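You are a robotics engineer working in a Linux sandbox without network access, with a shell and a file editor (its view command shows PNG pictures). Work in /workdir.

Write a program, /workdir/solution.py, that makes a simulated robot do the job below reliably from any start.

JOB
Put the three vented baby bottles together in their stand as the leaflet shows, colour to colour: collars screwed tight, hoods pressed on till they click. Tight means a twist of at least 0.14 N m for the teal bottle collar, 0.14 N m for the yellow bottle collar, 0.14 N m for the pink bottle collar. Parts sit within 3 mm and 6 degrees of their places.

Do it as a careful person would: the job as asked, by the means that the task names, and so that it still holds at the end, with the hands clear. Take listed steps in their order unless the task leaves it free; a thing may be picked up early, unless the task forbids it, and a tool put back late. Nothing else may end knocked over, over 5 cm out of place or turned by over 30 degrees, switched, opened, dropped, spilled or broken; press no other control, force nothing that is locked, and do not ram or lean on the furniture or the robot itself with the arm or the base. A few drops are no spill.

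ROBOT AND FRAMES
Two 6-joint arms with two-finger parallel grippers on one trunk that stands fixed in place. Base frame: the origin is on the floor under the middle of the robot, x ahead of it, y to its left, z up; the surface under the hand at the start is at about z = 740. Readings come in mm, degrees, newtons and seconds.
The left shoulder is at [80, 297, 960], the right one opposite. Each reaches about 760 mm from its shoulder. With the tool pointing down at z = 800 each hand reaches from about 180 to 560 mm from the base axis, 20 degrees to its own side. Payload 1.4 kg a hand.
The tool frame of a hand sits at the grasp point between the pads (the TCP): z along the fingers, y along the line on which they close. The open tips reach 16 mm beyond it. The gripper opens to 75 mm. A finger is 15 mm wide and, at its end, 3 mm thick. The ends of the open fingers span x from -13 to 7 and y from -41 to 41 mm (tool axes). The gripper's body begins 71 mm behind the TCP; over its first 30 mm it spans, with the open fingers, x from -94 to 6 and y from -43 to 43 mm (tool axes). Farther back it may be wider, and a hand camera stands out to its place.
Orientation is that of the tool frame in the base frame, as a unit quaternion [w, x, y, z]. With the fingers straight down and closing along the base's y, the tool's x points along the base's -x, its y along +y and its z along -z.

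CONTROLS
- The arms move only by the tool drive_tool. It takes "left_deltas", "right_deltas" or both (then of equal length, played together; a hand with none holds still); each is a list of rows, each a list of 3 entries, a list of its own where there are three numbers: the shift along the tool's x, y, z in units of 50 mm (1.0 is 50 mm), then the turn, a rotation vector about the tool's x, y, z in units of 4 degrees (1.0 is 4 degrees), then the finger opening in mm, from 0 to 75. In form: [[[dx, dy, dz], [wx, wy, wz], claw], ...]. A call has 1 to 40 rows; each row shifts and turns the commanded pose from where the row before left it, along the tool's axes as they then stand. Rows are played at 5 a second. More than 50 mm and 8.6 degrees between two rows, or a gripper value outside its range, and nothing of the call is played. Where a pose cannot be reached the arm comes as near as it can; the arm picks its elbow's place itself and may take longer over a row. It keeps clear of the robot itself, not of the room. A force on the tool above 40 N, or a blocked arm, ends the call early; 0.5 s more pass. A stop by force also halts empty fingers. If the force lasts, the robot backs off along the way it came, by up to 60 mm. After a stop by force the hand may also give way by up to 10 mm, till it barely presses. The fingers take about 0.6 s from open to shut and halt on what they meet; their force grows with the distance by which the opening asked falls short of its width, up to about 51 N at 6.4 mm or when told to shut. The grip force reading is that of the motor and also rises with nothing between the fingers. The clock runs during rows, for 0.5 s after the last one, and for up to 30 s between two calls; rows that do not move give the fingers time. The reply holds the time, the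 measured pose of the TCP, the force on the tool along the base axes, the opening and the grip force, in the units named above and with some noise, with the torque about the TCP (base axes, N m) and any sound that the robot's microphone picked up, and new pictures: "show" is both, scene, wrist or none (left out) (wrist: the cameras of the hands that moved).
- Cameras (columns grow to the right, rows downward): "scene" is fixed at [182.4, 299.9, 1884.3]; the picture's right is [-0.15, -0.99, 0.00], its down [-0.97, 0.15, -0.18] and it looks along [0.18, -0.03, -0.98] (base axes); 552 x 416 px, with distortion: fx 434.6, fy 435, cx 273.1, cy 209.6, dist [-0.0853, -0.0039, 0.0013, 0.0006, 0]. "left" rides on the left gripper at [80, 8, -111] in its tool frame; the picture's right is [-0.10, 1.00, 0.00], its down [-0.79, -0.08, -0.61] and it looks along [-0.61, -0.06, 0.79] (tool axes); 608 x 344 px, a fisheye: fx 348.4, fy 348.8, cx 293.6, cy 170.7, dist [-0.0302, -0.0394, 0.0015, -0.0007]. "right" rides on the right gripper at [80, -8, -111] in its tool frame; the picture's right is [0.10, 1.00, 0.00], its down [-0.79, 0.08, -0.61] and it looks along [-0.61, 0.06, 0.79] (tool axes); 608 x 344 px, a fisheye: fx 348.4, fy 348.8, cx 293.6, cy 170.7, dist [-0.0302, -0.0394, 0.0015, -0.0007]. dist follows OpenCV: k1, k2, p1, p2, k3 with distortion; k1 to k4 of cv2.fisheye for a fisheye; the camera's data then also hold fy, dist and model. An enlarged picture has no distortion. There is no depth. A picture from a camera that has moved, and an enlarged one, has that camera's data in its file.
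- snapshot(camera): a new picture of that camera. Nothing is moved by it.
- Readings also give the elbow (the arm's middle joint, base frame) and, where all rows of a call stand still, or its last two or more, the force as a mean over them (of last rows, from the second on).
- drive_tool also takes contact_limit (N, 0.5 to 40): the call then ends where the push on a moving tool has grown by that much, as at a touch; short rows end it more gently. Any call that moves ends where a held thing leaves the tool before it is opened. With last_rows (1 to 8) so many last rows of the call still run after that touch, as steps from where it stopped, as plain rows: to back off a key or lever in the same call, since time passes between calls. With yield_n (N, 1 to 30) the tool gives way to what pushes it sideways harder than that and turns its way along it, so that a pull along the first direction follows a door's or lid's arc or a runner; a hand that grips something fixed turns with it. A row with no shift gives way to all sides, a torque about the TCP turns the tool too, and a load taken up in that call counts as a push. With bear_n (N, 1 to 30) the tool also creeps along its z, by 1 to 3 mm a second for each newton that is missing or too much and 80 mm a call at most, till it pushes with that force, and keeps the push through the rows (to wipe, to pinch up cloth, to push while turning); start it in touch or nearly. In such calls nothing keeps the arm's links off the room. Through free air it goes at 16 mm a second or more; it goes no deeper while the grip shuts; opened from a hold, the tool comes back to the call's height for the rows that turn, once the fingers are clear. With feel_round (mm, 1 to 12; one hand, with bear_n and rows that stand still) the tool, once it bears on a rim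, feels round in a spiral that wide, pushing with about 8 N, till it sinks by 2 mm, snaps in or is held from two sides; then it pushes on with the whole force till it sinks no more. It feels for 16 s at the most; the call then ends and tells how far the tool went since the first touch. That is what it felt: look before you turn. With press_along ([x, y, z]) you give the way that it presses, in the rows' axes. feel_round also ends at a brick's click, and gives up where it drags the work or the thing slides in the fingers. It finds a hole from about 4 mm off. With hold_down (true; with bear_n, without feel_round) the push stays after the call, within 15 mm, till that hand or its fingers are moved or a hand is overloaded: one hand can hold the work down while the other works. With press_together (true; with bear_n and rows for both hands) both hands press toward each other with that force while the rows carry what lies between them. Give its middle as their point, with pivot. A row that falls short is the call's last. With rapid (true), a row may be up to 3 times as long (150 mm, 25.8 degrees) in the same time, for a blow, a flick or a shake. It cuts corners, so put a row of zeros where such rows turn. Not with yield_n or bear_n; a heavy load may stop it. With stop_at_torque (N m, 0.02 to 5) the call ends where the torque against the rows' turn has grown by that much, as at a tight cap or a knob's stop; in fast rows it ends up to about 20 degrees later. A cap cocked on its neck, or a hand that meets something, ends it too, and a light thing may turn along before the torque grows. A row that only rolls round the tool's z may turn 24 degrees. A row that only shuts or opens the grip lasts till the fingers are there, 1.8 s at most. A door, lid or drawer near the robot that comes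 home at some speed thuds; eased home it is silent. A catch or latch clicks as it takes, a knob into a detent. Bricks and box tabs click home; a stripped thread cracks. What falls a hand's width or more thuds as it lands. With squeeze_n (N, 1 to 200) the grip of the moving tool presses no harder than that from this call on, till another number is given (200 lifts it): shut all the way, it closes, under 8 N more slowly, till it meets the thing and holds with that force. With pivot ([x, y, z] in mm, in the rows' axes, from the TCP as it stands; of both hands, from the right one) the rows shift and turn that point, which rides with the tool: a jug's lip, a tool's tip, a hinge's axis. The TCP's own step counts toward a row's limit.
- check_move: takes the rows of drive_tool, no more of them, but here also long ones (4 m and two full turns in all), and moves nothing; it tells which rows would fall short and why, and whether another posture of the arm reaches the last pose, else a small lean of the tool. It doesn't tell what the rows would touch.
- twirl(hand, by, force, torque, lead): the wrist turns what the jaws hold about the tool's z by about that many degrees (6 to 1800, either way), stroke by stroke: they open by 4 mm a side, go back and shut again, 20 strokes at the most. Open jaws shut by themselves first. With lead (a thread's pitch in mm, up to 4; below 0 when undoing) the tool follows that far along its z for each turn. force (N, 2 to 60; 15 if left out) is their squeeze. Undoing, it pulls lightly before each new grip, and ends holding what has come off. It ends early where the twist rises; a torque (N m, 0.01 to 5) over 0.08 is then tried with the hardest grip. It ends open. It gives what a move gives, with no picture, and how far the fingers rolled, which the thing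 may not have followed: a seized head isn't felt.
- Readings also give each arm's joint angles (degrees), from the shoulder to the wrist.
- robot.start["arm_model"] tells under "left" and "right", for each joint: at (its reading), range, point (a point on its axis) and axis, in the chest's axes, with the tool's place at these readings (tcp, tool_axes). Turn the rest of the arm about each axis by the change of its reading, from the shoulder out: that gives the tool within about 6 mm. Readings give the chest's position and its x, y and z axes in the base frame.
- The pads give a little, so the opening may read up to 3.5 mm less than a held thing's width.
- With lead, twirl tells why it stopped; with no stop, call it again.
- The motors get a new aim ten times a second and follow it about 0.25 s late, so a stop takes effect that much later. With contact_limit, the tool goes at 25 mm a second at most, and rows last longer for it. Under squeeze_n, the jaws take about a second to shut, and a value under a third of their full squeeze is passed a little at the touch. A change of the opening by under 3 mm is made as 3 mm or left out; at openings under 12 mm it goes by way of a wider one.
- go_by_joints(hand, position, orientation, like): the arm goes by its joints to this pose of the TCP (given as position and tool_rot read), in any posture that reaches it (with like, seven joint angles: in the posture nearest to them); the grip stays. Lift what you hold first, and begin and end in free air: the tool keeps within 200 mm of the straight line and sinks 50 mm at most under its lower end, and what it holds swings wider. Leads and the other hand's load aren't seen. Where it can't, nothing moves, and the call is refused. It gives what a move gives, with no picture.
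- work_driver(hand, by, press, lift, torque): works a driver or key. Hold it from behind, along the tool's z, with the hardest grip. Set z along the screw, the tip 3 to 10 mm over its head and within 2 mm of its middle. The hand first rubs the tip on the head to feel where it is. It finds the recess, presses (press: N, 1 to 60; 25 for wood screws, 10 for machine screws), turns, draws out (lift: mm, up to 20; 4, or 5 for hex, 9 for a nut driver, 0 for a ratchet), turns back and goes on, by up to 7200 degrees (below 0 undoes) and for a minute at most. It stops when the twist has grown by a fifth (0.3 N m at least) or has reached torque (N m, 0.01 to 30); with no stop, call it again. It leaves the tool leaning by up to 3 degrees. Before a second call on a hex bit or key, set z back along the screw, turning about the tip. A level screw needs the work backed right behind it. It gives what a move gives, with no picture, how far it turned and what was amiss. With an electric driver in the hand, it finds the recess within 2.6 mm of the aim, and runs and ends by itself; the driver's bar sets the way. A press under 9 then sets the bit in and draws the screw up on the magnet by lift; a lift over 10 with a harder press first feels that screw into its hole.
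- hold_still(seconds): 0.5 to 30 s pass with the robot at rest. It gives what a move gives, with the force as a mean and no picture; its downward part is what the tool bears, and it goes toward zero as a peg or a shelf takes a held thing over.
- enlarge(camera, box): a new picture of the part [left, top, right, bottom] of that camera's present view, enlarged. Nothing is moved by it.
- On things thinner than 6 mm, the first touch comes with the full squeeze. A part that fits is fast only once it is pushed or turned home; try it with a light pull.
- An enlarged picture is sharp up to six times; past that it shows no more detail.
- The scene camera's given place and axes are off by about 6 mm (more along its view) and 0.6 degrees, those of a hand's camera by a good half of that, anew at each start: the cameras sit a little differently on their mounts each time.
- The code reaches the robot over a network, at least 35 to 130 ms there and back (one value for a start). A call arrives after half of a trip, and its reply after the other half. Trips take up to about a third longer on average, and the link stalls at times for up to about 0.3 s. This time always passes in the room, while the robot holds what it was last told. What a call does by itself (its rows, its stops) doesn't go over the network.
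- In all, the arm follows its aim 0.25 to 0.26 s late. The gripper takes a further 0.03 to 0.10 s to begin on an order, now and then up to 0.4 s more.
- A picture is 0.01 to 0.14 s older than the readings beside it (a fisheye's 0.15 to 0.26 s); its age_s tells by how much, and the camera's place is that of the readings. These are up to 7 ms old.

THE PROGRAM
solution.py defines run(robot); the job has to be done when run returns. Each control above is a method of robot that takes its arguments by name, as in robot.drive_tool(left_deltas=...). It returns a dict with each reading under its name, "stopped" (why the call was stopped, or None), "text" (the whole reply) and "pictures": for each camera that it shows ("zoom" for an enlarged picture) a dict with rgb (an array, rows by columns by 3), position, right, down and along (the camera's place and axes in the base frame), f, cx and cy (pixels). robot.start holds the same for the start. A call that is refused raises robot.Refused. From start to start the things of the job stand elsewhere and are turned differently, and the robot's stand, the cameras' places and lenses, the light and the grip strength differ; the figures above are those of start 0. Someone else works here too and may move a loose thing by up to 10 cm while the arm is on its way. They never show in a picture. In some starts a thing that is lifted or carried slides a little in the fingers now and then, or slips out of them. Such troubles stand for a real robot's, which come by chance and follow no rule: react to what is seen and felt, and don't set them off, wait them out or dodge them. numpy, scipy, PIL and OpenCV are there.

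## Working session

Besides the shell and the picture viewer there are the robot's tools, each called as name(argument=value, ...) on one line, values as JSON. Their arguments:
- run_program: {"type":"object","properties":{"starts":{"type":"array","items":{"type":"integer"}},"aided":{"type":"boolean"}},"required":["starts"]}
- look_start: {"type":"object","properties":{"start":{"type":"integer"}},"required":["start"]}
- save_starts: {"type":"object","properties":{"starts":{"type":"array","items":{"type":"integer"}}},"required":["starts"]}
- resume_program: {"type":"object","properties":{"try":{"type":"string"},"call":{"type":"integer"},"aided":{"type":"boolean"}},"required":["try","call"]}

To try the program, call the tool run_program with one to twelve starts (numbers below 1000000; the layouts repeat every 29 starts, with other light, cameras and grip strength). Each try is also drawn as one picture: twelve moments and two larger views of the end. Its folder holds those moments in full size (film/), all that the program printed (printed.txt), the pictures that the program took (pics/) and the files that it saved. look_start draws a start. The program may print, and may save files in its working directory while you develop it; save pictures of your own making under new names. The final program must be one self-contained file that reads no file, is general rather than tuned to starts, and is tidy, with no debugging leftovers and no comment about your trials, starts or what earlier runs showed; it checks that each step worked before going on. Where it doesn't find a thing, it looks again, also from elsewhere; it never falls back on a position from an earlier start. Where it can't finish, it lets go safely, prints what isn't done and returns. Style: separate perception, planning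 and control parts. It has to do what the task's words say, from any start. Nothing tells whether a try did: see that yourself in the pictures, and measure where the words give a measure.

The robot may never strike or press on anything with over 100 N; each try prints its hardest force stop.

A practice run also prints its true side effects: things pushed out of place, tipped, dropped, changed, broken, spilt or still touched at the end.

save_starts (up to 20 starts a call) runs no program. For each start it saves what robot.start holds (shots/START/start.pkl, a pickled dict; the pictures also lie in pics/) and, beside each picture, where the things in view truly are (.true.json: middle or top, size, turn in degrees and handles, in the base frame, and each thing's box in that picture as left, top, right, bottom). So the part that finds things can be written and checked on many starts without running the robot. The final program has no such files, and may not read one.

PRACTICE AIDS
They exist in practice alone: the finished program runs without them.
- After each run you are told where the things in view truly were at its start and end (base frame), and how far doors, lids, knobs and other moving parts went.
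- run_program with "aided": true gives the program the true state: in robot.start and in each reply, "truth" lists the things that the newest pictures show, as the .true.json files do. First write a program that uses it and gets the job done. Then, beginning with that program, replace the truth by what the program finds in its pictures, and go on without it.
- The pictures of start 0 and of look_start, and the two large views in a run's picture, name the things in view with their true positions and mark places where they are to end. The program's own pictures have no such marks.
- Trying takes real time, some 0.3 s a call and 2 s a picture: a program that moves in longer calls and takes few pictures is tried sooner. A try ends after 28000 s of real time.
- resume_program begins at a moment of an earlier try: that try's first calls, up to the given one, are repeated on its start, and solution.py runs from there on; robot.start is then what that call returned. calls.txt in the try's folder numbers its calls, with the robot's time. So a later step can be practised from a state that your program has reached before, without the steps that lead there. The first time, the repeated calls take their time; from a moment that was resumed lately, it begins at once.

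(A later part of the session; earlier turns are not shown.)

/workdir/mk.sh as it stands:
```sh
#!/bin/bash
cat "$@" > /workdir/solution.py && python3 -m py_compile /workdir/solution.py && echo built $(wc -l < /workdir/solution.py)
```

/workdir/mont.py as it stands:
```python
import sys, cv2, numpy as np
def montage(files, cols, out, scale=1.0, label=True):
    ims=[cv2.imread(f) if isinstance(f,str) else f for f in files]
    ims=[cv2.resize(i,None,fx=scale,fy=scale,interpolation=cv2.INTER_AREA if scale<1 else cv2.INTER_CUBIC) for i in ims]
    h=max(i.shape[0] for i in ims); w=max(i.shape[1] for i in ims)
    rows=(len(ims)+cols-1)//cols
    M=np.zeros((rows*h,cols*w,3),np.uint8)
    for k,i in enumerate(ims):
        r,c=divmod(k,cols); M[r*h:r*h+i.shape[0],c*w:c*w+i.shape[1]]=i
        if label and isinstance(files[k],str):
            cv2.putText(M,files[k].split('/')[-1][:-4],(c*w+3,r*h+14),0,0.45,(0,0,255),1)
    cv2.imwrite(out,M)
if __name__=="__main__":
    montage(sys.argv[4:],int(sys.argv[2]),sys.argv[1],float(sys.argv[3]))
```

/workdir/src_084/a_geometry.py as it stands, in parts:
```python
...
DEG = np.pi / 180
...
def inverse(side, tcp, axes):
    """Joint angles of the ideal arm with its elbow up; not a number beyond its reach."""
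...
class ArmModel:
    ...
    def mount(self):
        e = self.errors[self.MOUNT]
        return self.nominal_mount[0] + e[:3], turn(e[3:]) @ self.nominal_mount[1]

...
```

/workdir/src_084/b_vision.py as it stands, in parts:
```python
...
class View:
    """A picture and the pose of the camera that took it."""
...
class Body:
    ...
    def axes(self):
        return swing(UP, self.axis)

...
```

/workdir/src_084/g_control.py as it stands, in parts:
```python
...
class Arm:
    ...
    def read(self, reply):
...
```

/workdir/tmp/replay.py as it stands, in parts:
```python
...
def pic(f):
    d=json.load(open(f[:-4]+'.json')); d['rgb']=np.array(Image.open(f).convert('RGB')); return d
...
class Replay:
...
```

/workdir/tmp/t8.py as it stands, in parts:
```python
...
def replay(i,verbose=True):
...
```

```bash
cd /workdir; cat src/f_planning.py
```

```text
# ======================================================================================
# Planning: how to hold each part, which arm takes it, and the ways between the things.
# ======================================================================================

class Setback(Exception):
    """A step did not work out; the job looks again and retries it."""


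LEANS = np.array([-30, -20, -10, 0, 8, 15, 22, 28, 34, 40, 45, 49, 52, 55, 64]) * DEG
SIDE_LEANS = np.array([-150, -135, -120, -105, -90, -75, -60, -45, 78, 90, 105, 120, 135, 150]) * DEG
APPROACH = 75.0
HEADROOM = 14.0
PARKED = {"left": np.array([65, -35, 130, 70, 0, 0]) * DEG, "right": np.array([-12, -35, 130, 70, 0, 0]) * DEG}
WAITING = {"left": np.array([25, -12, 108, 72, 0, 0]) * DEG, "right": np.array([-5, -12, 108, 72, 0, 0]) * DEG}
LOOKOUTS = {"left": np.array([(-20, -10, 110, 76, 0, -20), (-32, 10, 82, 76, -10, -40), (-10, 20, 70, 70, 0, -15),
                              (-8, 10, 82, 76, 0, -40), (2, 20, 72, 76, 10, 5), (20, 18, 80, 62, 0, -40)]) * DEG,
            "right": np.array([(40, -10, 102, 76, 0, 40), (30, 20, 72, 76, -10, 0), (0, 10, 90, 70, 0, -40),
                               (-10, -10, 110, 76, 10, -20)]) * DEG}

Move = collections.namedtuple("Move", "cost side part held spot")
Move.__doc__ = "An arm takes a part so that it sits as held in the tool's frame; spot is a stopover, if any."


def opening_for(place):
    """How far the fingers open round a part at a place; round an upright vent, wider than its flange."""
    return 54.0 if place.kind == "vent" and place.axis[2] > 0.9 else HANDLING[place.kind].width + 18


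def in_hand(part, lean, height=None):
    """A part in the frame of the tool that pinches it with this lean against its axis."""
    axis = UP @ tool_axes(0, lean)
    height = height or HANDLING[part.kind].grip + 2.2 * ramp(lean ** 2, 0, (50 * DEG) ** 2)
    return part.moved(PINCH - axis * height, axis)


def holds(part):
    """The ways to hold a part that serve to set it into its place."""
    return [in_hand(part, lean) for lean in LEANS]


def flat_holds(part):
    """Ways to fetch a part from afar. The flatter the hand lies, the higher it pinches a squat part."""
    grip = HANDLING[part.kind].grip
    lowest, highest = {"teat": (14, 18), "collar": (13, 17), "hood": (17, 27)}.get(part.kind, (grip, grip))
    return [in_hand(part, *way) for way in np.linspace((54 * DEG, lowest), (61 * DEG, highest), 8)]


def side_holds(part):
    """More ways to hold a part, which only serve to lay it down elsewhere; a vent may be taken by its tube."""
    if part.kind != "vent":
        return [in_hand(part, lean, HANDLING[part.kind].grip) for lean in SIDE_LEANS]
    return [in_hand(part, lean * DEG) for lean in (-42, 78, 88, 97)] + [
        in_hand(part, lean, height) for lean in SIDE_LEANS if not -50 * DEG < lean < 85 * DEG for height in (36, 17)]


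def ways_to_lie(part):
    return [resting(part, part.middle()[:2], OTHER_TILTS[part.kind][0] * DEG, yaw * DEG) for yaw in range(0, 360, 45)]


def ways_to_tip(part):
    """Places on the rim of its foot from which a squat part that is let go falls upright."""
    yaws = range(-90, 91, 45) if part.kind in ("teat", "collar", "hood") else ()
    return [resting(part, part.foot[:2], 30 * DEG, yaw * DEG) for yaw in yaws]


def comes_to_stand(place):
    return place.axis[2] > 0.8


def on_its_tip(place):
    """Whether this is a vent standing on the table, which topples at a touch."""
    return place.kind == "vent" and comes_to_stand(place) and place.foot[2] < TABLE + 4


def centred(held):
    """A part in the tool's frame, once the closing fingers have brought it square and to their middle."""
    height, axis = pinched_at(held), unit(held.axis * [1, 0, 1])
    return held.moved(held.at(height) * [1, 0, 1] - height * axis, axis)


def carrying(held, place, axes, spins=0.0):
    """The tool's pose nearest to these axes that has the held part at a place, then spun round the part's axis."""
    frame = place.axes()
    axes = frame @ rot_z(spins) @ frame.T @ swing(axes @ held.axis, place.axis) @ axes
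    return place.foot - axes @ held.foot, axes


def way_out(place, axes):
    """The shift that takes a part clear of the table, of what it sits in or of what it lies under."""
    if place.kind == "vent" and abs(place.axis[2]) < 0.9:
        return HEADROOM * UP - axes[..., 2] * [90, 90, 8]
    if place.foot[2] < TABLE + 4 or place.axis[2] < 0.9:
        return HEADROOM * UP - 20 * axes[..., 2]
    return (HEADROOM + HANDLING[place.kind].entry) * UP


def to_be_seen(held, place):
    """The point down to which the hand's camera has to see a part: the pinch, and on the table the middle too."""
    return place.at(min(pinched_at(held), place.shape.height / (2 if place.foot[2] < TABLE + 4 else 1)))


def filled(corners, spacing):
    """Points on all lines between the corners of a convex body."""
    share = np.linspace(0, 1, 40)[:, None, None, None]
    points = (corners[:, None] * share + corners * (1 - share)).reshape(-1, 3)
    return points[np.unique(np.round(points / spacing), axis=0, return_index=True)[1]]


def box(low, high):
    return np.array(list(itertools.product(*zip(low, high))), float)


@functools.lru_cache(maxsize=None)
def hand_points(side, opening):
    """Points on the fingers, the gripper's body and its camera, in the tool's frame."""
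    finger = np.vstack([filled(piece, spacing) for piece, spacing in zip(FINGER_PIECES, (3, 9, 22))])
    fingers = [(finger + [0, opening / 2, 0]) * [1, sign, 1] for sign in (-1, 1)]
    body = filled(box((-74, -30, -230), (-14, 30, -90)), 30)
    bracket = np.linspace((0, 0, -125), (87, -8 * SIDES[side], -124), 10)
    camera = bracket[-1] + filled(box([-12] * 3, [12] * 3), 12) @ rot_y(38 * DEG)
    return np.vstack([*fingers, body, camera, bracket])


WRIST_POINTS = np.vstack([filled(box((25, -30, -30), (92, 30, 30)), 20),
                          filled(box((-34, -38, 40), (34, 38, 108)), 30)])


def strain(q):
    """How awkward postures are: near a joint's limit, with the wrist far round or the elbow almost straight."""
    margin = freedom(q)
    cost = (8 * DEG / np.maximum(margin, DEG)) ** 2 + (q[..., 4] / (45 * DEG)) ** 2 + (q[..., 5] / (110 * DEG)) ** 2
    cost += (np.maximum(58 * DEG - q[..., 2], 0) / (10 * DEG)) ** 2
    return np.where(margin > 2.5 * DEG, cost, np.inf)


def stretch(q):
    """How stretched an arm is, from 0 to 1. The more it is, the farther its hand may stray from where it is read."""
    return ramp(-q[..., 2], -64 * DEG, -48 * DEG)


class Terrain:
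    """How high things stand over each spot of the table, grown by several margins."""

    CELL, CORNER, SIZE = 2.0, np.array([60.0, -700.0]), np.array([440, 780])
    MARGINS = np.array([0, 2, 4, 7, 11, 16, 24])
    PENALTIES = np.array([300, 50, 16, 6, 2.2, 0.8, 0.25, 0])

    def __init__(self, points, wall):
        heights = np.zeros(self.SIZE, np.float32)
        np.maximum.at(heights, self.cells(points), points[:, 2])
        x, y = self.CORNER[:, None, None] + self.CELL * np.indices(self.SIZE)
        heights[(x < 165) & (np.abs(y) < 425)] = 895
        heights[np.hypot(x - 60, np.abs(y) - 300) < 62] = 1010
        heights[(y < wall) | (x > 900) | (x > 790) & (y < -280)] = 1200
        discs = (cv2.getStructuringElement(cv2.MORPH_ELLIPSE, (m // 2 * 2 + 1,) * 2) for m in self.MARGINS)
        self.levels = np.dstack([cv2.dilate(heights, disc) + m for disc, m in zip(discs, self.MARGINS.tolist())])

    def cells(self, points):
        index = np.clip(((points[..., :2] - self.CORNER) / self.CELL + 0.5).astype(int), 0, self.SIZE - 1)
        return index[..., 0], index[..., 1]

    def crowding(self, points, table_weights=1.0):
        """A cost for each set of points that grows as it nears something."""
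        kept = (points[..., 2:] > self.levels[self.cells(points)]).all(-2).sum(-1)
        over_table = np.searchsorted(self.MARGINS, ((points[..., 2] - TABLE + 3) * table_weights - 3).min(-1))
        return self.PENALTIES[np.minimum(kept, over_table)]

    def cost(self, cloud, tcps, axes):
        """The crowding of points in a tool's frame at some poses; the fingertips may brush the table."""
        return self.crowding(tcps[..., None, :] + cloud @ axes.swapaxes(-1, -2), 1 + 11 * ramp(cloud[:, 2], -30, 0))

    def arm_cost(self, side, cloud, q, tcps, axes):
        """The same with the housings of the wrist's motors and the other hand in its parking place."""
        wrists = tcps - axes @ WRIST_TO_TCP
        housings = wrists[..., None, :] + WRIST_POINTS @ link_axes(np.nan_to_num(q)).swapaxes(-1, -2)
        other_hand = forward(OTHER_SIDE[side], PARKED[OTHER_SIDE[side]])[0]
        apart = np.linalg.norm((np.array([tcps, wrists]) - other_hand)[..., :2], axis=-1).min(0)
        return np.maximum(self.cost(cloud, tcps, axes), self.crowding(housings)) + 300 * ramp(-apart, -250, -150) ** 2

    def sight_cost(self, eyes, point):
        """A cost for each eye whose line of sight to a point is cut."""
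        lines = point + unit(eyes - point)[..., None, :] * np.arange(45, 260, 6)[:, None]
        return np.minimum(self.crowding(lines, 9.0), 20) / 4


class Planner:
    """Chooses grips, stopovers and routes from what the eyes know."""

    RAISE, UNFOLD = np.array([(0, -1, 0, 0.8, 0, 0), (0, 0, -1, 0.8, 0, 0)]) * DEG
    LIFTS = np.array([(0, 0), (4, 0), (9, 0), (15, 0), (23, 0), (5, 8), (10, 18), (14, 32)])
    SPINS = np.arange(360, 0, -6) * DEG
    DIRECT, AWKWARD, HOPELESS = 22.0, 70.0, 200.0

    def __init__(self, eyes, arms):
        self.eyes, self.arms, self.wall = eyes, arms, WALL
        self.failed_grips = []

    def reluctance(self, side, held):
        """A cost for an arm, and more so for a grip, that has failed several times since the job last got on."""
        alike = [angle_between(held.axis, failed.axis) < 10 * DEG
                 for failed_side, failed in self.failed_grips if (failed_side, failed.kind) == (side, held.kind)]
        return 8 * max(sum(alike) - 1, 0) + 4 * max(len(alike) - 3, 0)

    def terrain(self, without=None, more=()):
        """The terrain of all things but a part itself and those on one plumb line with it."""
        bodies = self.eyes.atlas.bodies + self.eyes.stacked()
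        self.wall = min([self.wall] + [body.foot[1] - 110 for body in bodies if self.eyes.merits.get(body, 0) > 2])
        ring = heading(np.arange(0, 360, 3) * DEG)
        plates = [well.at(8) + radius * ring for well in self.eyes.known("well") for radius in (36, 45)]
        bodies = [body for body in bodies if without is None or flat_distance(body.middle(), without.middle()) > 12]
        return Terrain(np.vstack([np.zeros((1, 3)), *plates, *more]
                                 + [thing.points(2.5) for thing in bodies + self.eyes.slabs]), self.wall)

    def cloud(self, arm):
        hand = hand_points(arm.side, round(arm.gap))
        return np.vstack([hand, arm.held.points(8)]) if arm.held else hand

    def spin_costs(self, side, held, place, terrain, approach=True, lift=True):
        """The cost of holding a part at a place at each spin, with the empty hand's approach and the lift out."""
        model, cloud = self.arms[side].model, hand_points(side, opening_for(place))
        tcps, axes = carrying(held, place, np.eye(3), self.SPINS)
        poses = np.array([tcps + way_out(place, axes)] * lift
                         + [tcps - k * APPROACH * axes[..., 2] for k in ((0, 0.4, 1) if approach else (0,))])
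        q = model.joints(poses, axes)
        costs = strain(q).max(0)
        fit = np.isfinite(costs)
        if fit.any():
            costs[fit] += terrain.arm_cost(side, cloud, q[:, fit], poses[:, fit], axes[fit]).max(0)
            costs[fit] += terrain.sight_cost(poses[-1, fit] + axes[fit] @ model.mount()[0], to_be_seen(held, place))
            if abs(place.axis[2]) < 0.9:
                costs[fit] += terrain.cost(held.points(8), poses[0, fit], axes[fit])
            elif on_its_tip(place):
                costs[fit] += 20 * stretch(q[:, fit]).max(0) ** 2
        return costs, axes

    def stance(self, side, held, place, terrain=None):
        """The least cost of having a held part at a place, and the tool's axes for it."""
        costs, axes = self.spin_costs(side, held, place, terrain or self.terrain(place))
        return costs.min(), axes[costs.argmin()]

    def grips(self, place, terrain=None, ways=holds):
        """For each arm and each way to hold it, the cost of having a part at this place."""
        terrain = terrain or self.terrain(place)
        return np.array([[self.stance(side, held, place, terrain)[0] for held in ways(place)] for side in SIDES])

    def seatings(self, seat):
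        """The same for a seat. Leaning far out, a camera can't tell distance and a wrist can't press hard;
        leaning back, the part hides its seat."""
        steep = {"teat": (34, 50), "collar": (34, 50), "hood": (38, 58)}.get(seat.kind, (42, 75))
        return self.grips(seat) + 30 * ramp(LEANS / DEG, *steep) + 30 * ramp(-LEANS / DEG, 3, 28)

    def move(self, part, costs, spot=None, ways=holds):
        """The best of the grips that have these costs."""
        costs = costs + (((LEANS - 12 * DEG) / (25 * DEG)) ** 2 if ways is holds else 5)
        costs += [[self.reluctance(side, held) for held in ways(part)] for side in SIDES]
        arm, way = np.unravel_index(costs.argmin(), costs.shape)
        return Move(costs.min(), list(SIDES)[arm], part, ways(part)[way], spot)

    def free_spots(self, part, terrain, count):
        """Upright places for a part on free table, the roomiest and most central first."""
        spots = np.array(list(itertools.product(range(270, 531, 20), range(-240, 461, 20), [TABLE])))
        costs = np.hypot(spots[:, 0] - 370, spots[:, 1] * 0.6) / 50
        for radius, height, weight in ((28, 1, 1), (50, 1, 0.01), (75, 50, 0.01), (110, 60, 0.005)):
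            disc = np.vstack([heading(np.arange(24) * 15 * DEG) * radius * k for k in (1, 0.5)])
            costs += weight * terrain.crowding(spots[:, None] + disc + height * UP, 99.0)
        chosen = []
        for spot in spots[np.argsort(costs)]:
            if len(chosen) < count and all(flat_distance(spot, other.foot) > 45 for other in chosen):
                chosen.append(part.moved(spot, UP))
        return chosen

    def best_move(self, errands):
        """The best first move for any of the errands (part, seat, added cost) and its seat; by stopovers if need be."""
        grips, seatings, tips = map(functools.lru_cache(maxsize=None), (self.grips, self.seatings, ways_to_tip))
        choices = [(self.move(part, grips(part) + seatings(seat) + extra), seat) for part, seat, extra in errands]
        part, seat, extra = min(errands, key=lambda each: grips(each[0]).min() + seatings(each[1]).min() + each[2])
        terrain, detour = self.terrain(part), 18 if on_its_tip(part) else 6

        def best():
            return min(choices, key=lambda choice: choice[0].cost)

        def onward(spot):
            return self.move(spot, grips(spot, terrain, holds) + seatings(seat)).cost + extra + detour

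        def shift(start, goal, rest, ways):
            return self.move(start, grips(start, terrain, ways) + grips(goal, terrain, ways) + rest, goal, ways)

        def ways_up(start, spot):
            tipped = itertools.product(() if comes_to_stand(start) else tips(spot), (holds, side_holds))
            return [shift(start, spot, onward(spot), ways) for ways in (holds, flat_holds)] + [
                shift(start, goal, onward(spot) + 6, ways) for goal, ways in tipped]

        for spot in self.free_spots(part, terrain, 6 if stands(part) else 3) if best()[0].cost > self.DIRECT else ():
            choices += [(move, seat) for move in ways_up(part, spot)]
        for spot in self.free_spots(part, terrain, 3) if best()[0].cost > self.AWKWARD else ():
            for laid in ways_to_lie(spot):
                rest = min(onward(laid), *(move.cost + 15 for move in ways_up(laid, spot))) + 15
                choices += [(shift(part, laid, rest, ways), seat) for ways in (holds, side_holds)]
        return best()

    def stopover(self, arm):
        """A place on the table for the part in an arm's hand: upright if that can be done."""
        terrain = self.terrain()
        spots = self.free_spots(arm.held, terrain, 14)
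        places = [(spot, 0) for spot in spots] + [(place, 50) for place in ways_to_lie(spots[0])]
        places += [(place, 8) for spot in spots[:3] for place in ways_to_tip(spot)]
        return min(places, key=lambda each: self.stance(arm.side, arm.held, each[0], terrain)[0] + each[1])[0]

    def can_seat(self, arm, seat):
        """Whether an arm can set its part on a seat as it holds it, or about as well as any grip could."""
        cost = self.stance(arm.side, arm.held, seat)[0]
        return cost < self.AWKWARD or cost < min(self.grips(seat).min() + self.DIRECT, self.HOPELESS)

    def stroke(self, side, held, place, terrain, approach):
        """The widest clockwise turn round a part's axis: its cost, the tool's axes at its start, and its angle."""
        costs, axes = self.spin_costs(side, held, place, terrain, approach=False, lift=False)
        ends = 0.3 * self.spin_costs(side, held, place, terrain, lift=False)[0] if approach else costs
        best = (np.inf, axes[0], 0)
        for steps in (25, 20, 16, 13, 10, 8, 6, 4):
            all_along = [np.roll(costs, -k) for k in range(steps + 1)]
            worst = np.max(all_along + [ends, np.minimum(np.roll(ends, -steps), 20)], axis=0) + 60 / steps
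            best = min(best, (worst.min(), axes[worst.argmin()], steps * 6 * DEG), key=lambda choice: choice[0])
        return best

    def screwing(self, collar):
        """The arm, the grip, the first axes and the angle of the strokes that run a collar down in the stand."""
        terrain, choices = self.terrain(collar), []
        for side, lean in itertools.product(SIDES, LEANS[LEANS > 0]):
            held = in_hand(collar, lean)
            cost, axes, angle = self.stroke(side, held, collar, terrain, approach=True)
            cost += ((lean - 14 * DEG) / (15 * DEG)) ** 2 + self.reluctance(side, held)
            choices.append((cost, side, held, axes, angle))
        best = min(choices, key=lambda choice: choice[0])
        if best[0] > self.HOPELESS:
            raise Setback(f"no way to turn the {collar}")
        return best[1:]

    def meeting(self, arm, helper):
        """Where an arm holds a bottle out: the place, the arm's axes and stroke, and its helper's grip and axes."""
        terrain, choices, s = self.terrain(), [], SIDES[arm.side]
        held = in_hand(arm.held, 90 * DEG, 32)
        for x, y, z, bearing, tilt in itertools.product((340, 390), (20, 70), (900, 940, 980), (55, 80), (50, 65)):
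            axis = UP * np.cos(tilt * DEG) - heading(s * bearing * DEG) * np.sin(tilt * DEG)
            place = arm.held.moved(np.array([x, -s * y, z]) - axis * HANDLING["capped"].grip, axis)
            cost, axes, angle = self.stroke(arm.side, arm.held, place, terrain, approach=False)
            costs, helper_axes = self.spin_costs(helper.side, held, place, terrain)
            cost += costs.min() + 3 * terrain.crowding(place.points(8) - 12 * UP) + z / 60
            choices.append((cost, place, axes, angle, held, helper_axes[costs.argmin()]))
        return min(choices, key=lambda choice: choice[0])[1:]

    def vantages(self, arm, body, near):
        """Postures near a given one from which a hand's camera sees a part from several sides, the best first."""
        point = body.at(0.7 * body.shape.height)
        bearing = np.arctan2(*(point - arm_base(arm.side))[1::-1])
        turns, leans, aside, far = np.array(list(itertools.product(
            np.arange(-60, 61, 20) * DEG, np.arange(-25, 46, 14) * DEG, (-0.36, 0.36) if arm.held else (0,),
            (260, 320, 400)))).T
        axes = tool_axes(bearing + turns, leans)
        rays = np.einsum("nij,nj->ni", axes, unit(np.c_[np.full(len(far), -0.42), aside, np.ones(len(far))]))
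        eyes = point - far[:, None] * rays
        tcps = eyes - axes @ arm.model.mount()[0]
        q, terrain, chosen = arm.model.joints(tcps, axes), self.terrain(), []
        costs = (strain(q) + np.nan_to_num(np.abs(q - near).max(1)) + leans ** 2 + far / 80
                 + np.maximum(900 - tcps[:, 2], 0) / 8 + 2 * self.terrain(body).sight_cost(eyes, point)
                 + 3 * terrain.arm_cost(arm.side, self.cloud(arm), q, tcps - 15 * UP, axes))
        while len(chosen) < 3 and costs.min() < 100:
            chosen.append(q[costs.argmin()])
            costs = costs + 30 * ramp(rays @ rays[costs.argmin()], np.cos(35 * DEG), 1)
        return chosen

    def above(self, q):
        """Postures above a given one, reached by the shoulder and, where it is well bent, by the elbow too."""
        return q + self.LIFTS @ [self.RAISE, self.UNFOLD * ramp(q[2], 55 * DEG, 105 * DEG)]

    def route(self, arm, goal, more=()):
        """A path of joint angles to a goal that rises over whatever is in the way."""
        if not freedom(goal) > 0:
            raise Setback("a place is out of reach")
        paths = []
        for first, last in itertools.product(self.above(arm.q), self.above(goal)):
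            corners = np.clip([arm.q, first, last, goal], JOINT_LOW, JOINT_HIGH)
            legs = np.vstack([np.linspace(a, b, n) for a, b, n in zip(corners, corners[1:], (6, 24, 6))])
            paths.append(np.vstack([(legs[:-2] + legs[1:-1] + legs[2:]) / 3, goal]))
        tcps, axes = arm.model.tool(np.array(paths))
        crowding = self.terrain(more=more).arm_cost(arm.side, self.cloud(arm), np.array(paths), tcps - 10 * UP, axes)
        steps = sum(np.linalg.norm(np.diff(track, axis=1, prepend=track[:, :1]), axis=2)
                    for track in (tcps, 60 * axes[..., 2]))
        return paths[(steps * (1 + 6 * crowding)).sum(1).argmin()]
```

```bash
cd /workdir; sed -n 1,60p src/h_job.py; sed -n 300,360p runs/084_start270280/calls.txt | cut -c1-150; ls runs/084_start270280/pics | grep png | sed -n 95,160p | tr '\n' ' '
```

```text
# ======================================================================================
# Control, part 2: the skills. Each checks its outcome and raises Setback if it failed.
# ======================================================================================

class Hands:
    RUN_DOWN = 570 * DEG
    SCREW_PUSH = 11.0
    TIGHT = 0.55
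    SCREWED_SEAT = 104.0
    TRIES_WITH_GRIP = 2

    def __init__(self, rig, eyes, planner):
        self.rig, self.arms, self.eyes, self.planner = rig, rig.arms, eyes, planner
        self.last_handled, self.last_grip, self.tries_with_grip = None, None, 0

    def other(self, arm):
        return self.arms[OTHER_SIDE[arm.side]]

    def nearest(self, part):
        return self.arms["left" if part.foot[1] > 0 else "right"]

    def go(self, arm, goal, more=()):
        arm.travel(self.planner.route(arm, goal, more), free=True)

    def park(self, arm):
        goal = (WAITING if arm.held else PARKED)[arm.side]
        if np.abs(arm.q - goal).max() > 5 * DEG:
            self.go(arm, goal)

    def use(self, side):
        """An arm, with the other one out of its way; if the two block each other, this one backs off first."""
        arm = self.arms[side]
        try:
            self.park(self.other(arm))
        except Setback:
            self.park(arm)
            self.park(self.other(arm))
        return arm

    def inspect(self, arm, landmark, near):
        """Makes sure from well above that a loose part or the stand is still where it was, or finds it close by."""
        self.last_handled = arm, landmark
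        group = self.eyes.known("well") if landmark.kind == "well" else [landmark]
        for q in self.planner.vantages(arm, landmark, near):
            self.go(arm, q)
            view = self.eyes.look(arm, toppled=not stands(landmark))
            if arm.held:
                self.eyes.refit_held(view, arm)
            if landmark not in self.eyes.merits:
                break
            if set(group) & set(self.eyes.confirmed):
                return
            self.eyes.doubt(group)
        for body in group:
            self.eyes.forget(body)
        raise Setback(f"the {landmark} is not where it was")

    def reach_for(self, arm, part, held, axes):
300 745.0 s drive_tool
301 745.1 s snapshot
302 765.6 s drive_tool
303 765.7 s snapshot
304 786.7 s drive_tool
305 786.8 s enlarge
306 786.9 s enlarge
307 786.9 s enlarge
308 787.0 s enlarge
309 787.1 s enlarge
310 787.1 s enlarge
311 795.2 s drive_tool
312 795.2 s snapshot
313 798.6 s drive_tool
314 798.7 s snapshot
315 803.9 s drive_tool
316 803.9 s snapshot
317 806.0 s drive_tool
318 809.7 s drive_tool
319 809.8 s snapshot
320 811.8 s drive_tool
321 814.6 s drive_tool
322 815.5 s drive_tool
323 819.2 s drive_tool
324 819.3 s snapshot
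325 838.2 s drive_tool
326 838.2 s snapshot
327 858.9 s drive_tool
328 859.0 s snapshot
329 880.1 s drive_tool
330 880.2 s enlarge
331 880.3 s enlarge
332 880.3 s enlarge
333 880.4 s enlarge
334 880.5 s enlarge
335 880.5 s enlarge
336 888.8 s drive_tool
337 888.9 s snapshot
338 892.3 s drive_tool
339 892.3 s snapshot
340 894.3 s drive_tool
341 898.0 s drive_tool
342 898.0 s snapshot
343 900.1 s drive_tool
344 902.9 s drive_tool
345 903.9 s drive_tool
346 907.6 s drive_tool
347 907.7 s snapshot
348 913.4 s drive_tool
349 913.5 s snapshot
350 920.6 s drive_tool
351 920.7 s snapshot
352 928.2 s drive_tool
353 928.3 s enlarge
354 928.4 s enlarge
355 928.4 s enlarge
356 928.5 s enlarge
357 928.6 s enlarge
358 928.9 s enlarge
359 945.6 s drive_tool
360 945.6 s snapshot
255_left.png 260_left.png 263_left.png 265_left.png 268_zoom.png 269_zoom.png 270_zoom.png 271_zoom.png 272_zoom.png 273_zoom.png 275_left.png 277_left.png 279_left.png 282_left.png 288_left.png 290_left.png 293_left.png 295_zoom.png 296_zoom.png 297_zoom.png 298_zoom.png 299_zoom.png 300_zoom.png 302_left.png 305_left.png 307_left.png 310_left.png 315_left.png 318_left.png 320_left.png 323_zoom.png 324_zoom.png 325_zoom.png 326_zoom.png 327_zoom.png 328_zoom.png 330_left.png 332_left.png 334_left.png 337_left.png 342_left.png 345_left.png 347_left.png 350_zoom.png 351_zoom.png 352_zoom.png 353_zoom.png 354_zoom.png 355_zoom.png 357_left.png 359_left.png 361_left.png 364_left.png 369_left.png 372_left.png 374_left.png 376_zoom.png 377_zoom.png 378_zoom.png 379_zoom.png 380_zoom.png 381_zoom.png 384_left.png 386_left.png 389_left.png 394_left.png 
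```

```bash
cd /workdir; P=runs/084_start270280/pics; python3 mont.py tmp/m.png 3 1 $P/282_left.png $P/288_left.png $P/310_left.png $P/315_left.png $P/337_left.png $P/342_left.png $P/364_left.png $P/369_left.png $P/394_left.png; cat tmp/replay.py; cat tmp/g4.py; cat dev.sh
```

```text
exec(open('/workdir/tmp/rev.py').read())
import json,re
from PIL import Image
def pic(f):
    d=json.load(open(f[:-4]+'.json')); d['rgb']=np.array(Image.open(f).convert('RGB')); return d
def quat(q): return Rotation.from_quat([*q[1:],q[0]]).as_matrix()
class RArm:
    held=None; gap=75.
    def __init__(s,side,model): s.side,s.model,s.q,s.slack=side,model,PARKED[side],np.zeros(6)
    def pose(s): return s.model.tool(s.q,s.slack)
class Replay:
    def __init__(s,run):
        s.i=int(run.split('start')[1]); s.start=pickle.load(open(f'/workdir/shots/0/start.pkl','rb'))
        s.files=[f for f in sorted(glob.glob(f'/workdir/runs/{run}/pics/*.png'),key=lambda f:int(f.split('/')[-1].split('_')[0])) if '/000_' not in f]; s.k=0
        s.mount={}
        for side in SIDES:
            p=s.start['pictures'][side]; R=quat(s.start[side+'_tool_rot']); v=View(p)
            s.mount[side]=((v.eye-s.start[side+'_position'])@R,R.T@v.axes)
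    def enlarge(s,**k): s.k+=1; return dict(pictures=dict(zoom=pic(s.files[s.k-1])))
    def snapshot(s,camera): s.k+=1; return dict(pictures={camera:pic(s.files[s.k-1])})
    def next_arm(s,arms):
        f=s.files[s.k]; side=f.split('_')[-1][:-4]
        if side=='zoom': return None
        v=View(pic(f)); R=v.axes@s.mount[side][1].T; arms[side].q=inverse(side,v.eye-R@s.mount[side][0],R); return arms[side]
def truth(i):
    T={}
    for c in ('scene','left','right'):
        for t in json.load(open(f'/workdir/shots/{i}/pics/000_{c}.true.json'))['things']: T[(t['name'],tuple(t['centre']))]=t
    return list(T.values())
def resurvey(run,n=9,hook=None):
    R=Replay(run); at=Atlas(); arms={s:RArm(s,at.models[s]) for s in SIDES}; E=Eyes(R,arms,at)
    views=[E.look(survey=True)]; E.slabs=sum(find_fixtures(views),[])
    if hook: hook(E,views[-1])
    for k in range(n):
        views.append(E.look(R.next_arm(arms),survey=True))
        if hook: hook(E,views[-1])
    return E,views,R
exec(open('/workdir/tmp/replay.py').read())
_st=stretch; seenl=set()
for f in sorted(glob.glob('/workdir/runs/0[457][379]*/log.txt'),reverse=True):
    L=open(f).read().split('\n'); run=f.split('/')[-2]; last=None
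    for l in L:
        if 'PICK Move' in l: last=l
        m=re.search(r'reloc vent .* elbow (\d+)',l)
        if m and int(m[1])<62 and last:
            n=int(last.split()[0][1:]); lay=int(run.split('start')[1])%29
            try: job=load(run+'/ck%04d'%n)
            except Exception as e: print(run,'noload'); continue
            vars(job.planner).setdefault('failed_grips',[]); out=[]
            wells=sorted([job.eyes.well(c) for c in COLOURS if not job.done('vent',c)],key=lambda w:-w.foot[0])
            err=[(p,seat,3*r) for r,w in enumerate(wells) for seat in [Body('vent',None,w.at(44.))] for p in job.candidates('vent',w,len(wells))]
            for stretch in ((lambda q:0*q[...,2]),_st):
                mv,_=job.planner.best_move(err); ax=job.planner.stance(mv.side,mv.held,mv.part)[1]
                q=job.planner.arms[mv.side].model.joints(*carrying(mv.held,mv.part,ax))
                out.append('cost %.0f lean %.0f elbow %.0f %s'%(mv.cost,np.arctan2(-mv.held.axis[0],-mv.held.axis[2])/DEG,q[2]/DEG,'STOPOVER' if mv.spot else ''))
            print(run,'layout',lay,mv.part.foot,'%.1f'%mv.part.axis[2],out,flush=True)
#!/bin/bash
cd /workdir && ./mk.sh src/[a-z]_*.py exp/trace.py
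```

View /workdir/tmp/m.png

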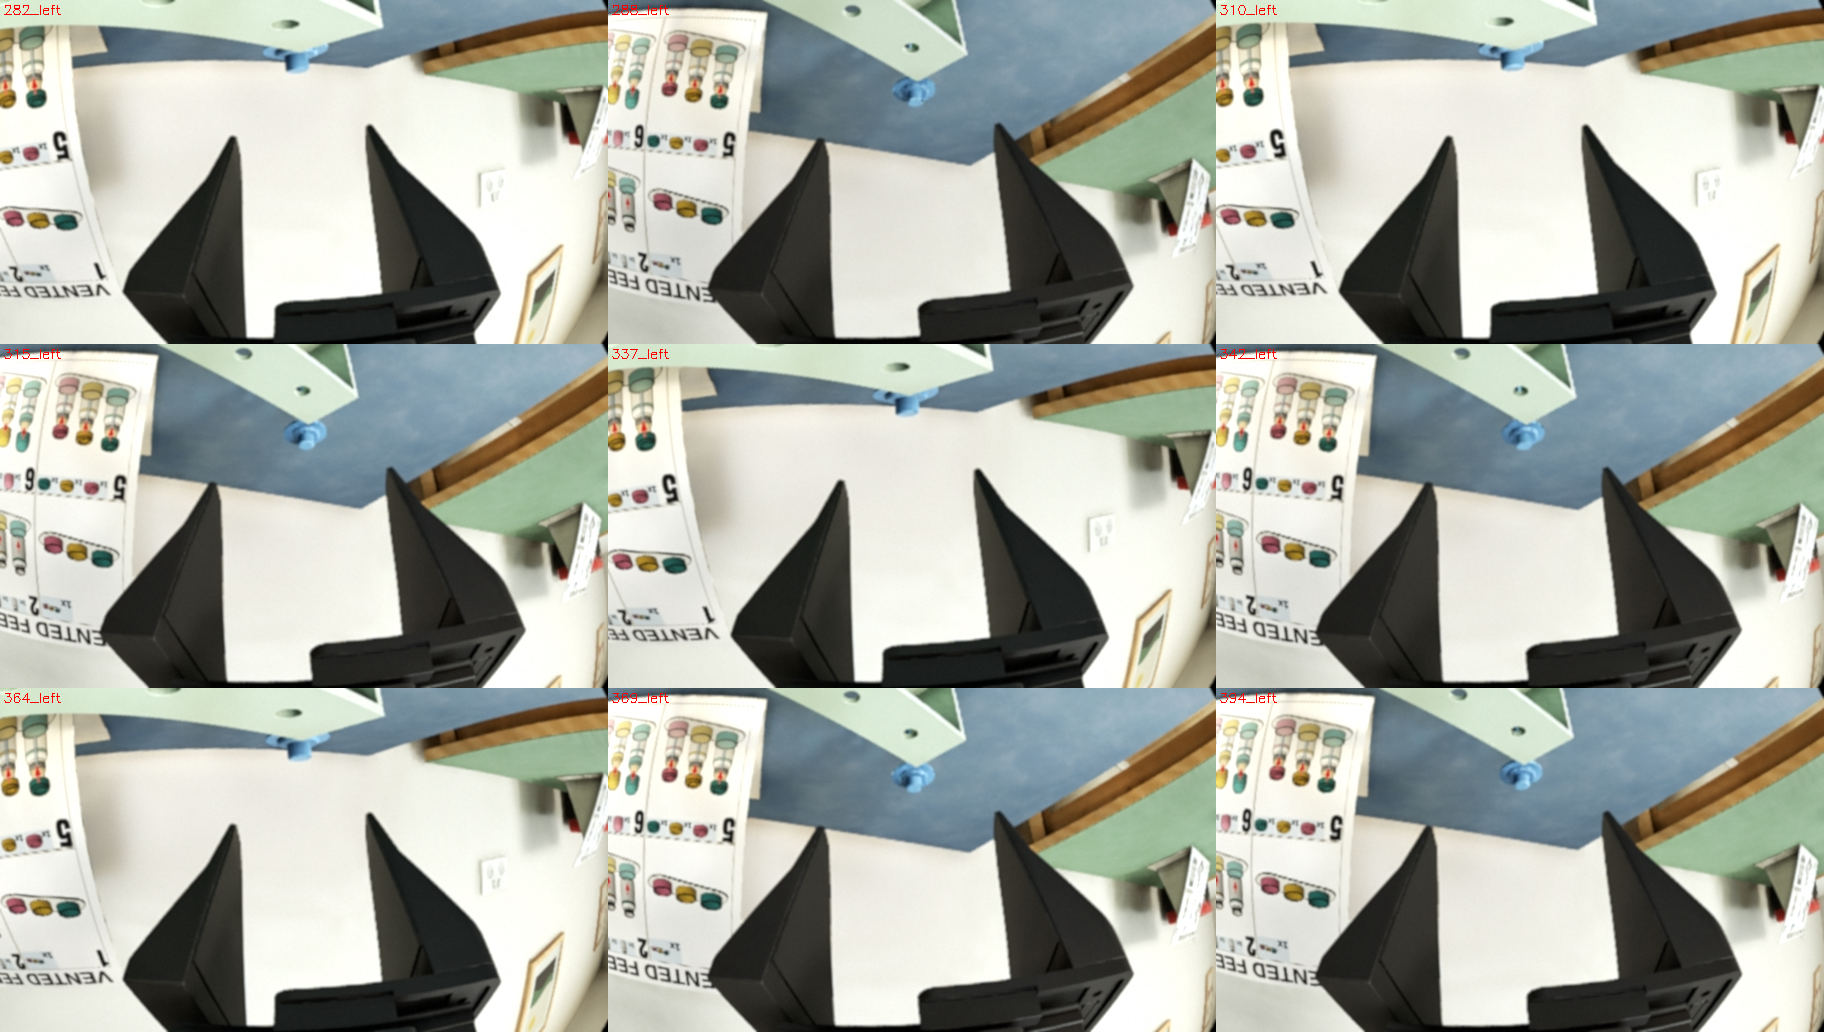

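```bash
cd /workdir; cat tmp/rev.py; cat > tmp/h1.py <<'E'
exec(open('/workdir/tmp/replay.py').read())
R=Replay('084_start270280')
for f in R.files:
    n=int(f.split('/')[-1].split('_')[0])
    if n>215 and 'left' in f:
        v=View(pic(f)); A=v.axes@R.mount['left'][1].T; tcp=v.eye-A@R.mount['left'][0]; q=inverse('left',tcp,A)
        if tcp[2]<900: print(n,tcp.round(),'lean %.0f'%(np.arccos(-A[2,2])/DEG),(q/DEG).round(),v.eye.round())
E
python3 tmp/h1.py; grep -n "PICK Move\|reloc vent" runs/047_start435/log.txt | cut -c1-200 | head -20; ls -d runs/*start* | awk -Fstart '{ if ($2%29==0) print }' | tr '\n' ' '
```

```text
exec(open('/workdir/tmp/off.py').read())
exec(compile(open('/workdir/src/h_job.py').read(),'h_job','exec'))
np.set_printoptions(precision=1,suppress=True,linewidth=200)
_t=open('/workdir/exp/trace.py').read(); exec(_t[_t.index('def revive'):_t.index('def _ck')])
def load(p): return revive(pickle.load(open('/workdir/runs/'+p+'.pkl','rb')),None,{})
def topmap(job,name,extra=()):
    im=np.full((900,1500,3),255,np.uint8)
    px=lambda p:(int(800-p[1]),int(950-p[0]))
    for s in job.eyes.slabs:
        for p in s.points(6): cv2.circle(im,px(p),1,(0,int(min(255,(p[2]-740))),0),-1)
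    for b in job.eyes.atlas.bodies:
        for p in b.points(5): cv2.circle(im,px(p),1,(200,0,0),-1)
    for pts in extra:
        for p in pts: cv2.circle(im,px(p),1,(0,0,255),-1)
    cv2.imwrite(name,im)
219 [569. 624. 878.] lean 55 [34. 43. 84. -2.  4.  1.] [446. 563. 875.]
252 [583. 498. 900.] lean 44 [ 14.  51.  55.  47. -36. -51.] [535. 372. 924.]
255 [567. 623. 879.] lean 55 [34. 43. 85. -3.  4.  1.] [444. 562. 876.]
279 [583. 499. 900.] lean 44 [ 14.  51.  55.  47. -36. -51.] [535. 374. 924.]
282 [570. 625. 880.] lean 55 [34. 43. 84. -2.  4.  1.] [447. 564. 876.]
293 [582. 501. 899.] lean 44 [ 14.  51.  55.  47. -36. -51.] [535. 375. 924.]
307 [582. 500. 900.] lean 43 [ 14.  51.  55.  47. -36. -51.] [534. 374. 924.]
310 [569. 624. 881.] lean 55 [34. 43. 84. -2.  4.  1.] [446. 564. 878.]
318 [460. 672. 898.] lean 45 [51. 48. 61. 45. 38. 48.] [327. 698. 919.]
320 [583. 498. 899.] lean 44 [ 14.  51.  55.  47. -36. -51.] [535. 373. 924.]
334 [581. 501. 899.] lean 44 [ 14.  51.  56.  47. -36. -51.] [534. 374. 923.]
337 [570. 625. 880.] lean 55 [34. 43. 84. -2.  4.  1.] [447. 564. 877.]
347 [582. 501. 897.] lean 43 [ 14.  51.  55.  47. -36. -51.] [535. 376. 922.]
361 [582. 501. 899.] lean 43 [ 14.  51.  55.  47. -36. -51.] [534. 375. 924.]
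364 [568. 623. 880.] lean 55 [34. 43. 85. -3.  4.  1.] [445. 563. 876.]
374 [582. 501. 899.] lean 44 [ 14.  51.  56.  47. -36. -51.] [534. 375. 924.]
389 [569. 624. 879.] lean 55 [33. 43. 84. -2.  4.  1.] [446. 564. 876.]
413 [549. 621. 840.] lean 77 [ 37.  47. 110. -54.  14.   2.] [430. 579. 786.]
422 [583. 500. 899.] lean 43 [ 14.  51.  55.  47. -36. -51.] [535. 375. 924.]
437 [551. 623. 847.] lean 78 [ 37.  47. 109. -53.  14.   2.] [433. 581. 792.]
446 [581. 500. 898.] lean 43 [ 14.  51.  56.  47. -36. -51.] [533. 375. 923.]
461 [552. 623. 844.] lean 78 [ 37.  47. 109. -54.  14.   2.] [434. 582. 788.]
470 [582. 499. 899.] lean 43 [ 14.  51.  55.  48. -36. -51.] [534. 373. 924.]
485 [569. 623. 879.] lean 55 [34. 43. 84. -2.  4.  1.] [446. 563. 876.]
494 [582. 500. 899.] lean 43 [ 14.  51.  55.  47. -36. -51.] [534. 374. 924.]
508 [582. 501. 899.] lean 44 [ 14.  51.  56.  47. -36. -51.] [534. 375. 923.]
511 [551. 626. 845.] lean 78 [ 38.  47. 109. -54.  15.   2.] [433. 584. 789.]
520 [583. 501. 899.] lean 44 [ 14.  51.  55.  47. -36. -51.] [535. 375. 923.]
535 [567. 624. 878.] lean 55 [34. 43. 85. -3.  4.  1.] [445. 563. 875.]
544 [582. 501. 898.] lean 44 [ 14.  51.  56.  46. -36. -51.] [534. 375. 923.]
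561 [568. 624. 878.] lean 55 [34. 43. 85. -3.  4.  1.] [445. 564. 875.]
584 [568. 626. 878.] lean 55 [34. 43. 84. -3.  4.  1.] [445. 566. 875.]
594 [582. 500. 899.] lean 44 [ 14.  51.  56.  47. -36. -51.] [534. 374. 924.]
617 [552. 623. 845.] lean 78 [ 37.  47. 109. -54.  14.   2.] [434. 581. 790.]
626 [582. 499. 899.] lean 44 [ 14.  51.  56.  47. -36. -51.] [534. 373. 923.]
659 [553. 626. 847.] lean 78 [ 37.  47. 109. -54.  14.   2.] [435. 584. 791.]
668 [584. 500. 900.] lean 44 [ 14.  51.  55.  47. -36. -51.] [536. 374. 924.]
689 [553. 627. 847.] lean 78 [ 38.  47. 108. -53.  15.   2.] [435. 586. 791.]
718 [585. 499. 900.] lean 44 [ 14.  52.  54.  48. -36. -51.] [537. 374. 924.]
721 [567. 623. 879.] lean 55 [34. 43. 85. -3.  4.  1.] [444. 562. 876.]
730 [582. 499. 899.] lean 44 [ 14.  51.  55.  47. -36. -51.] [534. 373. 924.]
744 [568. 624. 880.] lean 55 [34. 43. 84. -2.  4.  1.] [445. 564. 877.]
754 [583. 501. 900.] lean 44 [ 14.  51.  55.  47. -36. -51.] [535. 375. 924.]
768 [568. 624. 879.] lean 55 [34. 43. 84. -2.  4.  1.] [445. 565. 877.]
786 [492. 564. 899.] lean 44 [ 32.  26. 100.  10.   1.  -2.] [374. 500. 922.]
792 [551. 622. 844.] lean 78 [ 37.  47. 110. -54.  14.   2.] [432. 580. 790.]
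814 [582. 500. 898.] lean 43 [ 14.  51.  55.  47. -36. -51.] [534. 374. 922.]
817 [568. 624. 878.] lean 55 [34. 43. 84. -2.  4.  1.] [445. 563. 876.]
826 [583. 500. 899.] lean 43 [ 14.  52.  54.  48. -36. -51.] [536. 374. 924.]
842 [582. 501. 898.] lean 44 [ 14.  51.  55.  47. -36. -51.] [535. 375. 923.]
3:#30 75s  PICK Move(0 left pink bottle@[427.8 492.2 740. ] lean15 )
18:#55 127s  PICK Move(0 left yellow bottle@[301.5 460.3 740. ] lean8 )
31:#79 169s  PICK Move(1 left teal bottle@[427.2 633.  740. ] lean15 )
44:#104 216s  PICK Move(0 left vent@[335.9 325.3 740. ] lean15 )
45:#111 231s   reloc vent q0.76 n167 ray/side/up [ 0.1  0.2 -0.7] elbow 131 
60:#129 264s  PICK Move(1 left vent@[584.  448.2 739.9] lean28 )
61:#136 276s   reloc vent q0.73 n187 ray/side/up [ 0.7 -0.3 -0.1] elbow 64 
74:#153 309s  PICK Move(11 left vent@[630.1 648.  740.1] lean49 )
75:#160 322s   reloc vent q0.79 n69 ray/side/up [ 0.8 -0.4 -0.8] elbow 45 
88:#177 356s  PICK Move(0 left teat@[297.   22.5 740. ] lean15 )
101:#201 399s  PICK Move(0 left teat@[253.8 124.4 740.1] lean15 )
116:#225 442s  PICK Move(1 left teat@[328.7 165.5 740. ] lean15 )
130:#250 485s  PICK Move(1 left pink collar@[ 432.5 -100.7  740. ] lean22 )
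161:#313 632s  PICK Move(1 left pink capped@[452.  318.9 747.9] lean15 ) pink well@[452.  318.9 739.9]
184:#354 717s  PICK Move(0 left yellow collar@[382.    0.4 740.1] lean15 )
215:#413 852s  PICK Move(1 left yellow capped@[444.2 239.5 748. ] lean15 ) yellow well@[444.2 239.5 740. ]
243:#456 945s  PICK Move(1 left teal collar@[ 247.  -140.4  740. ] lean15 )
276:#517 1084s  PICK Move(1 left teal capped@[435.2 160.2 747.8] lean15 ) teal well@[435.2 160.2 739.8]
302:#566 1185s  PICK Move(1 left pink hood@[567.7  48.9 740.1] lean28 )
318:#603 1257s  PICK Move(4 left teal hood@[594.2 283.  740. ] lean22 )
runs/003_start0 runs/004_start0 runs/005_start0 runs/006_start0 runs/007_start0 runs/008_start0 runs/009_start0 runs/010_start0 runs/011_start0 runs/012_start0 runs/013_start0 runs/014_start0 runs/015_start0 runs/016_start0 runs/017_start0 runs/018_start0 runs/019_start0 runs/020_start0 runs/021_start0 runs/022_start0 runs/023_start0 runs/025_start0 runs/026_start0 runs/027_start0 runs/028_start0 runs/029_start0 runs/030_start0 runs/032_start0 runs/043_start0 runs/047_start435 runs/060_start1160 runs/084_start270280 
```

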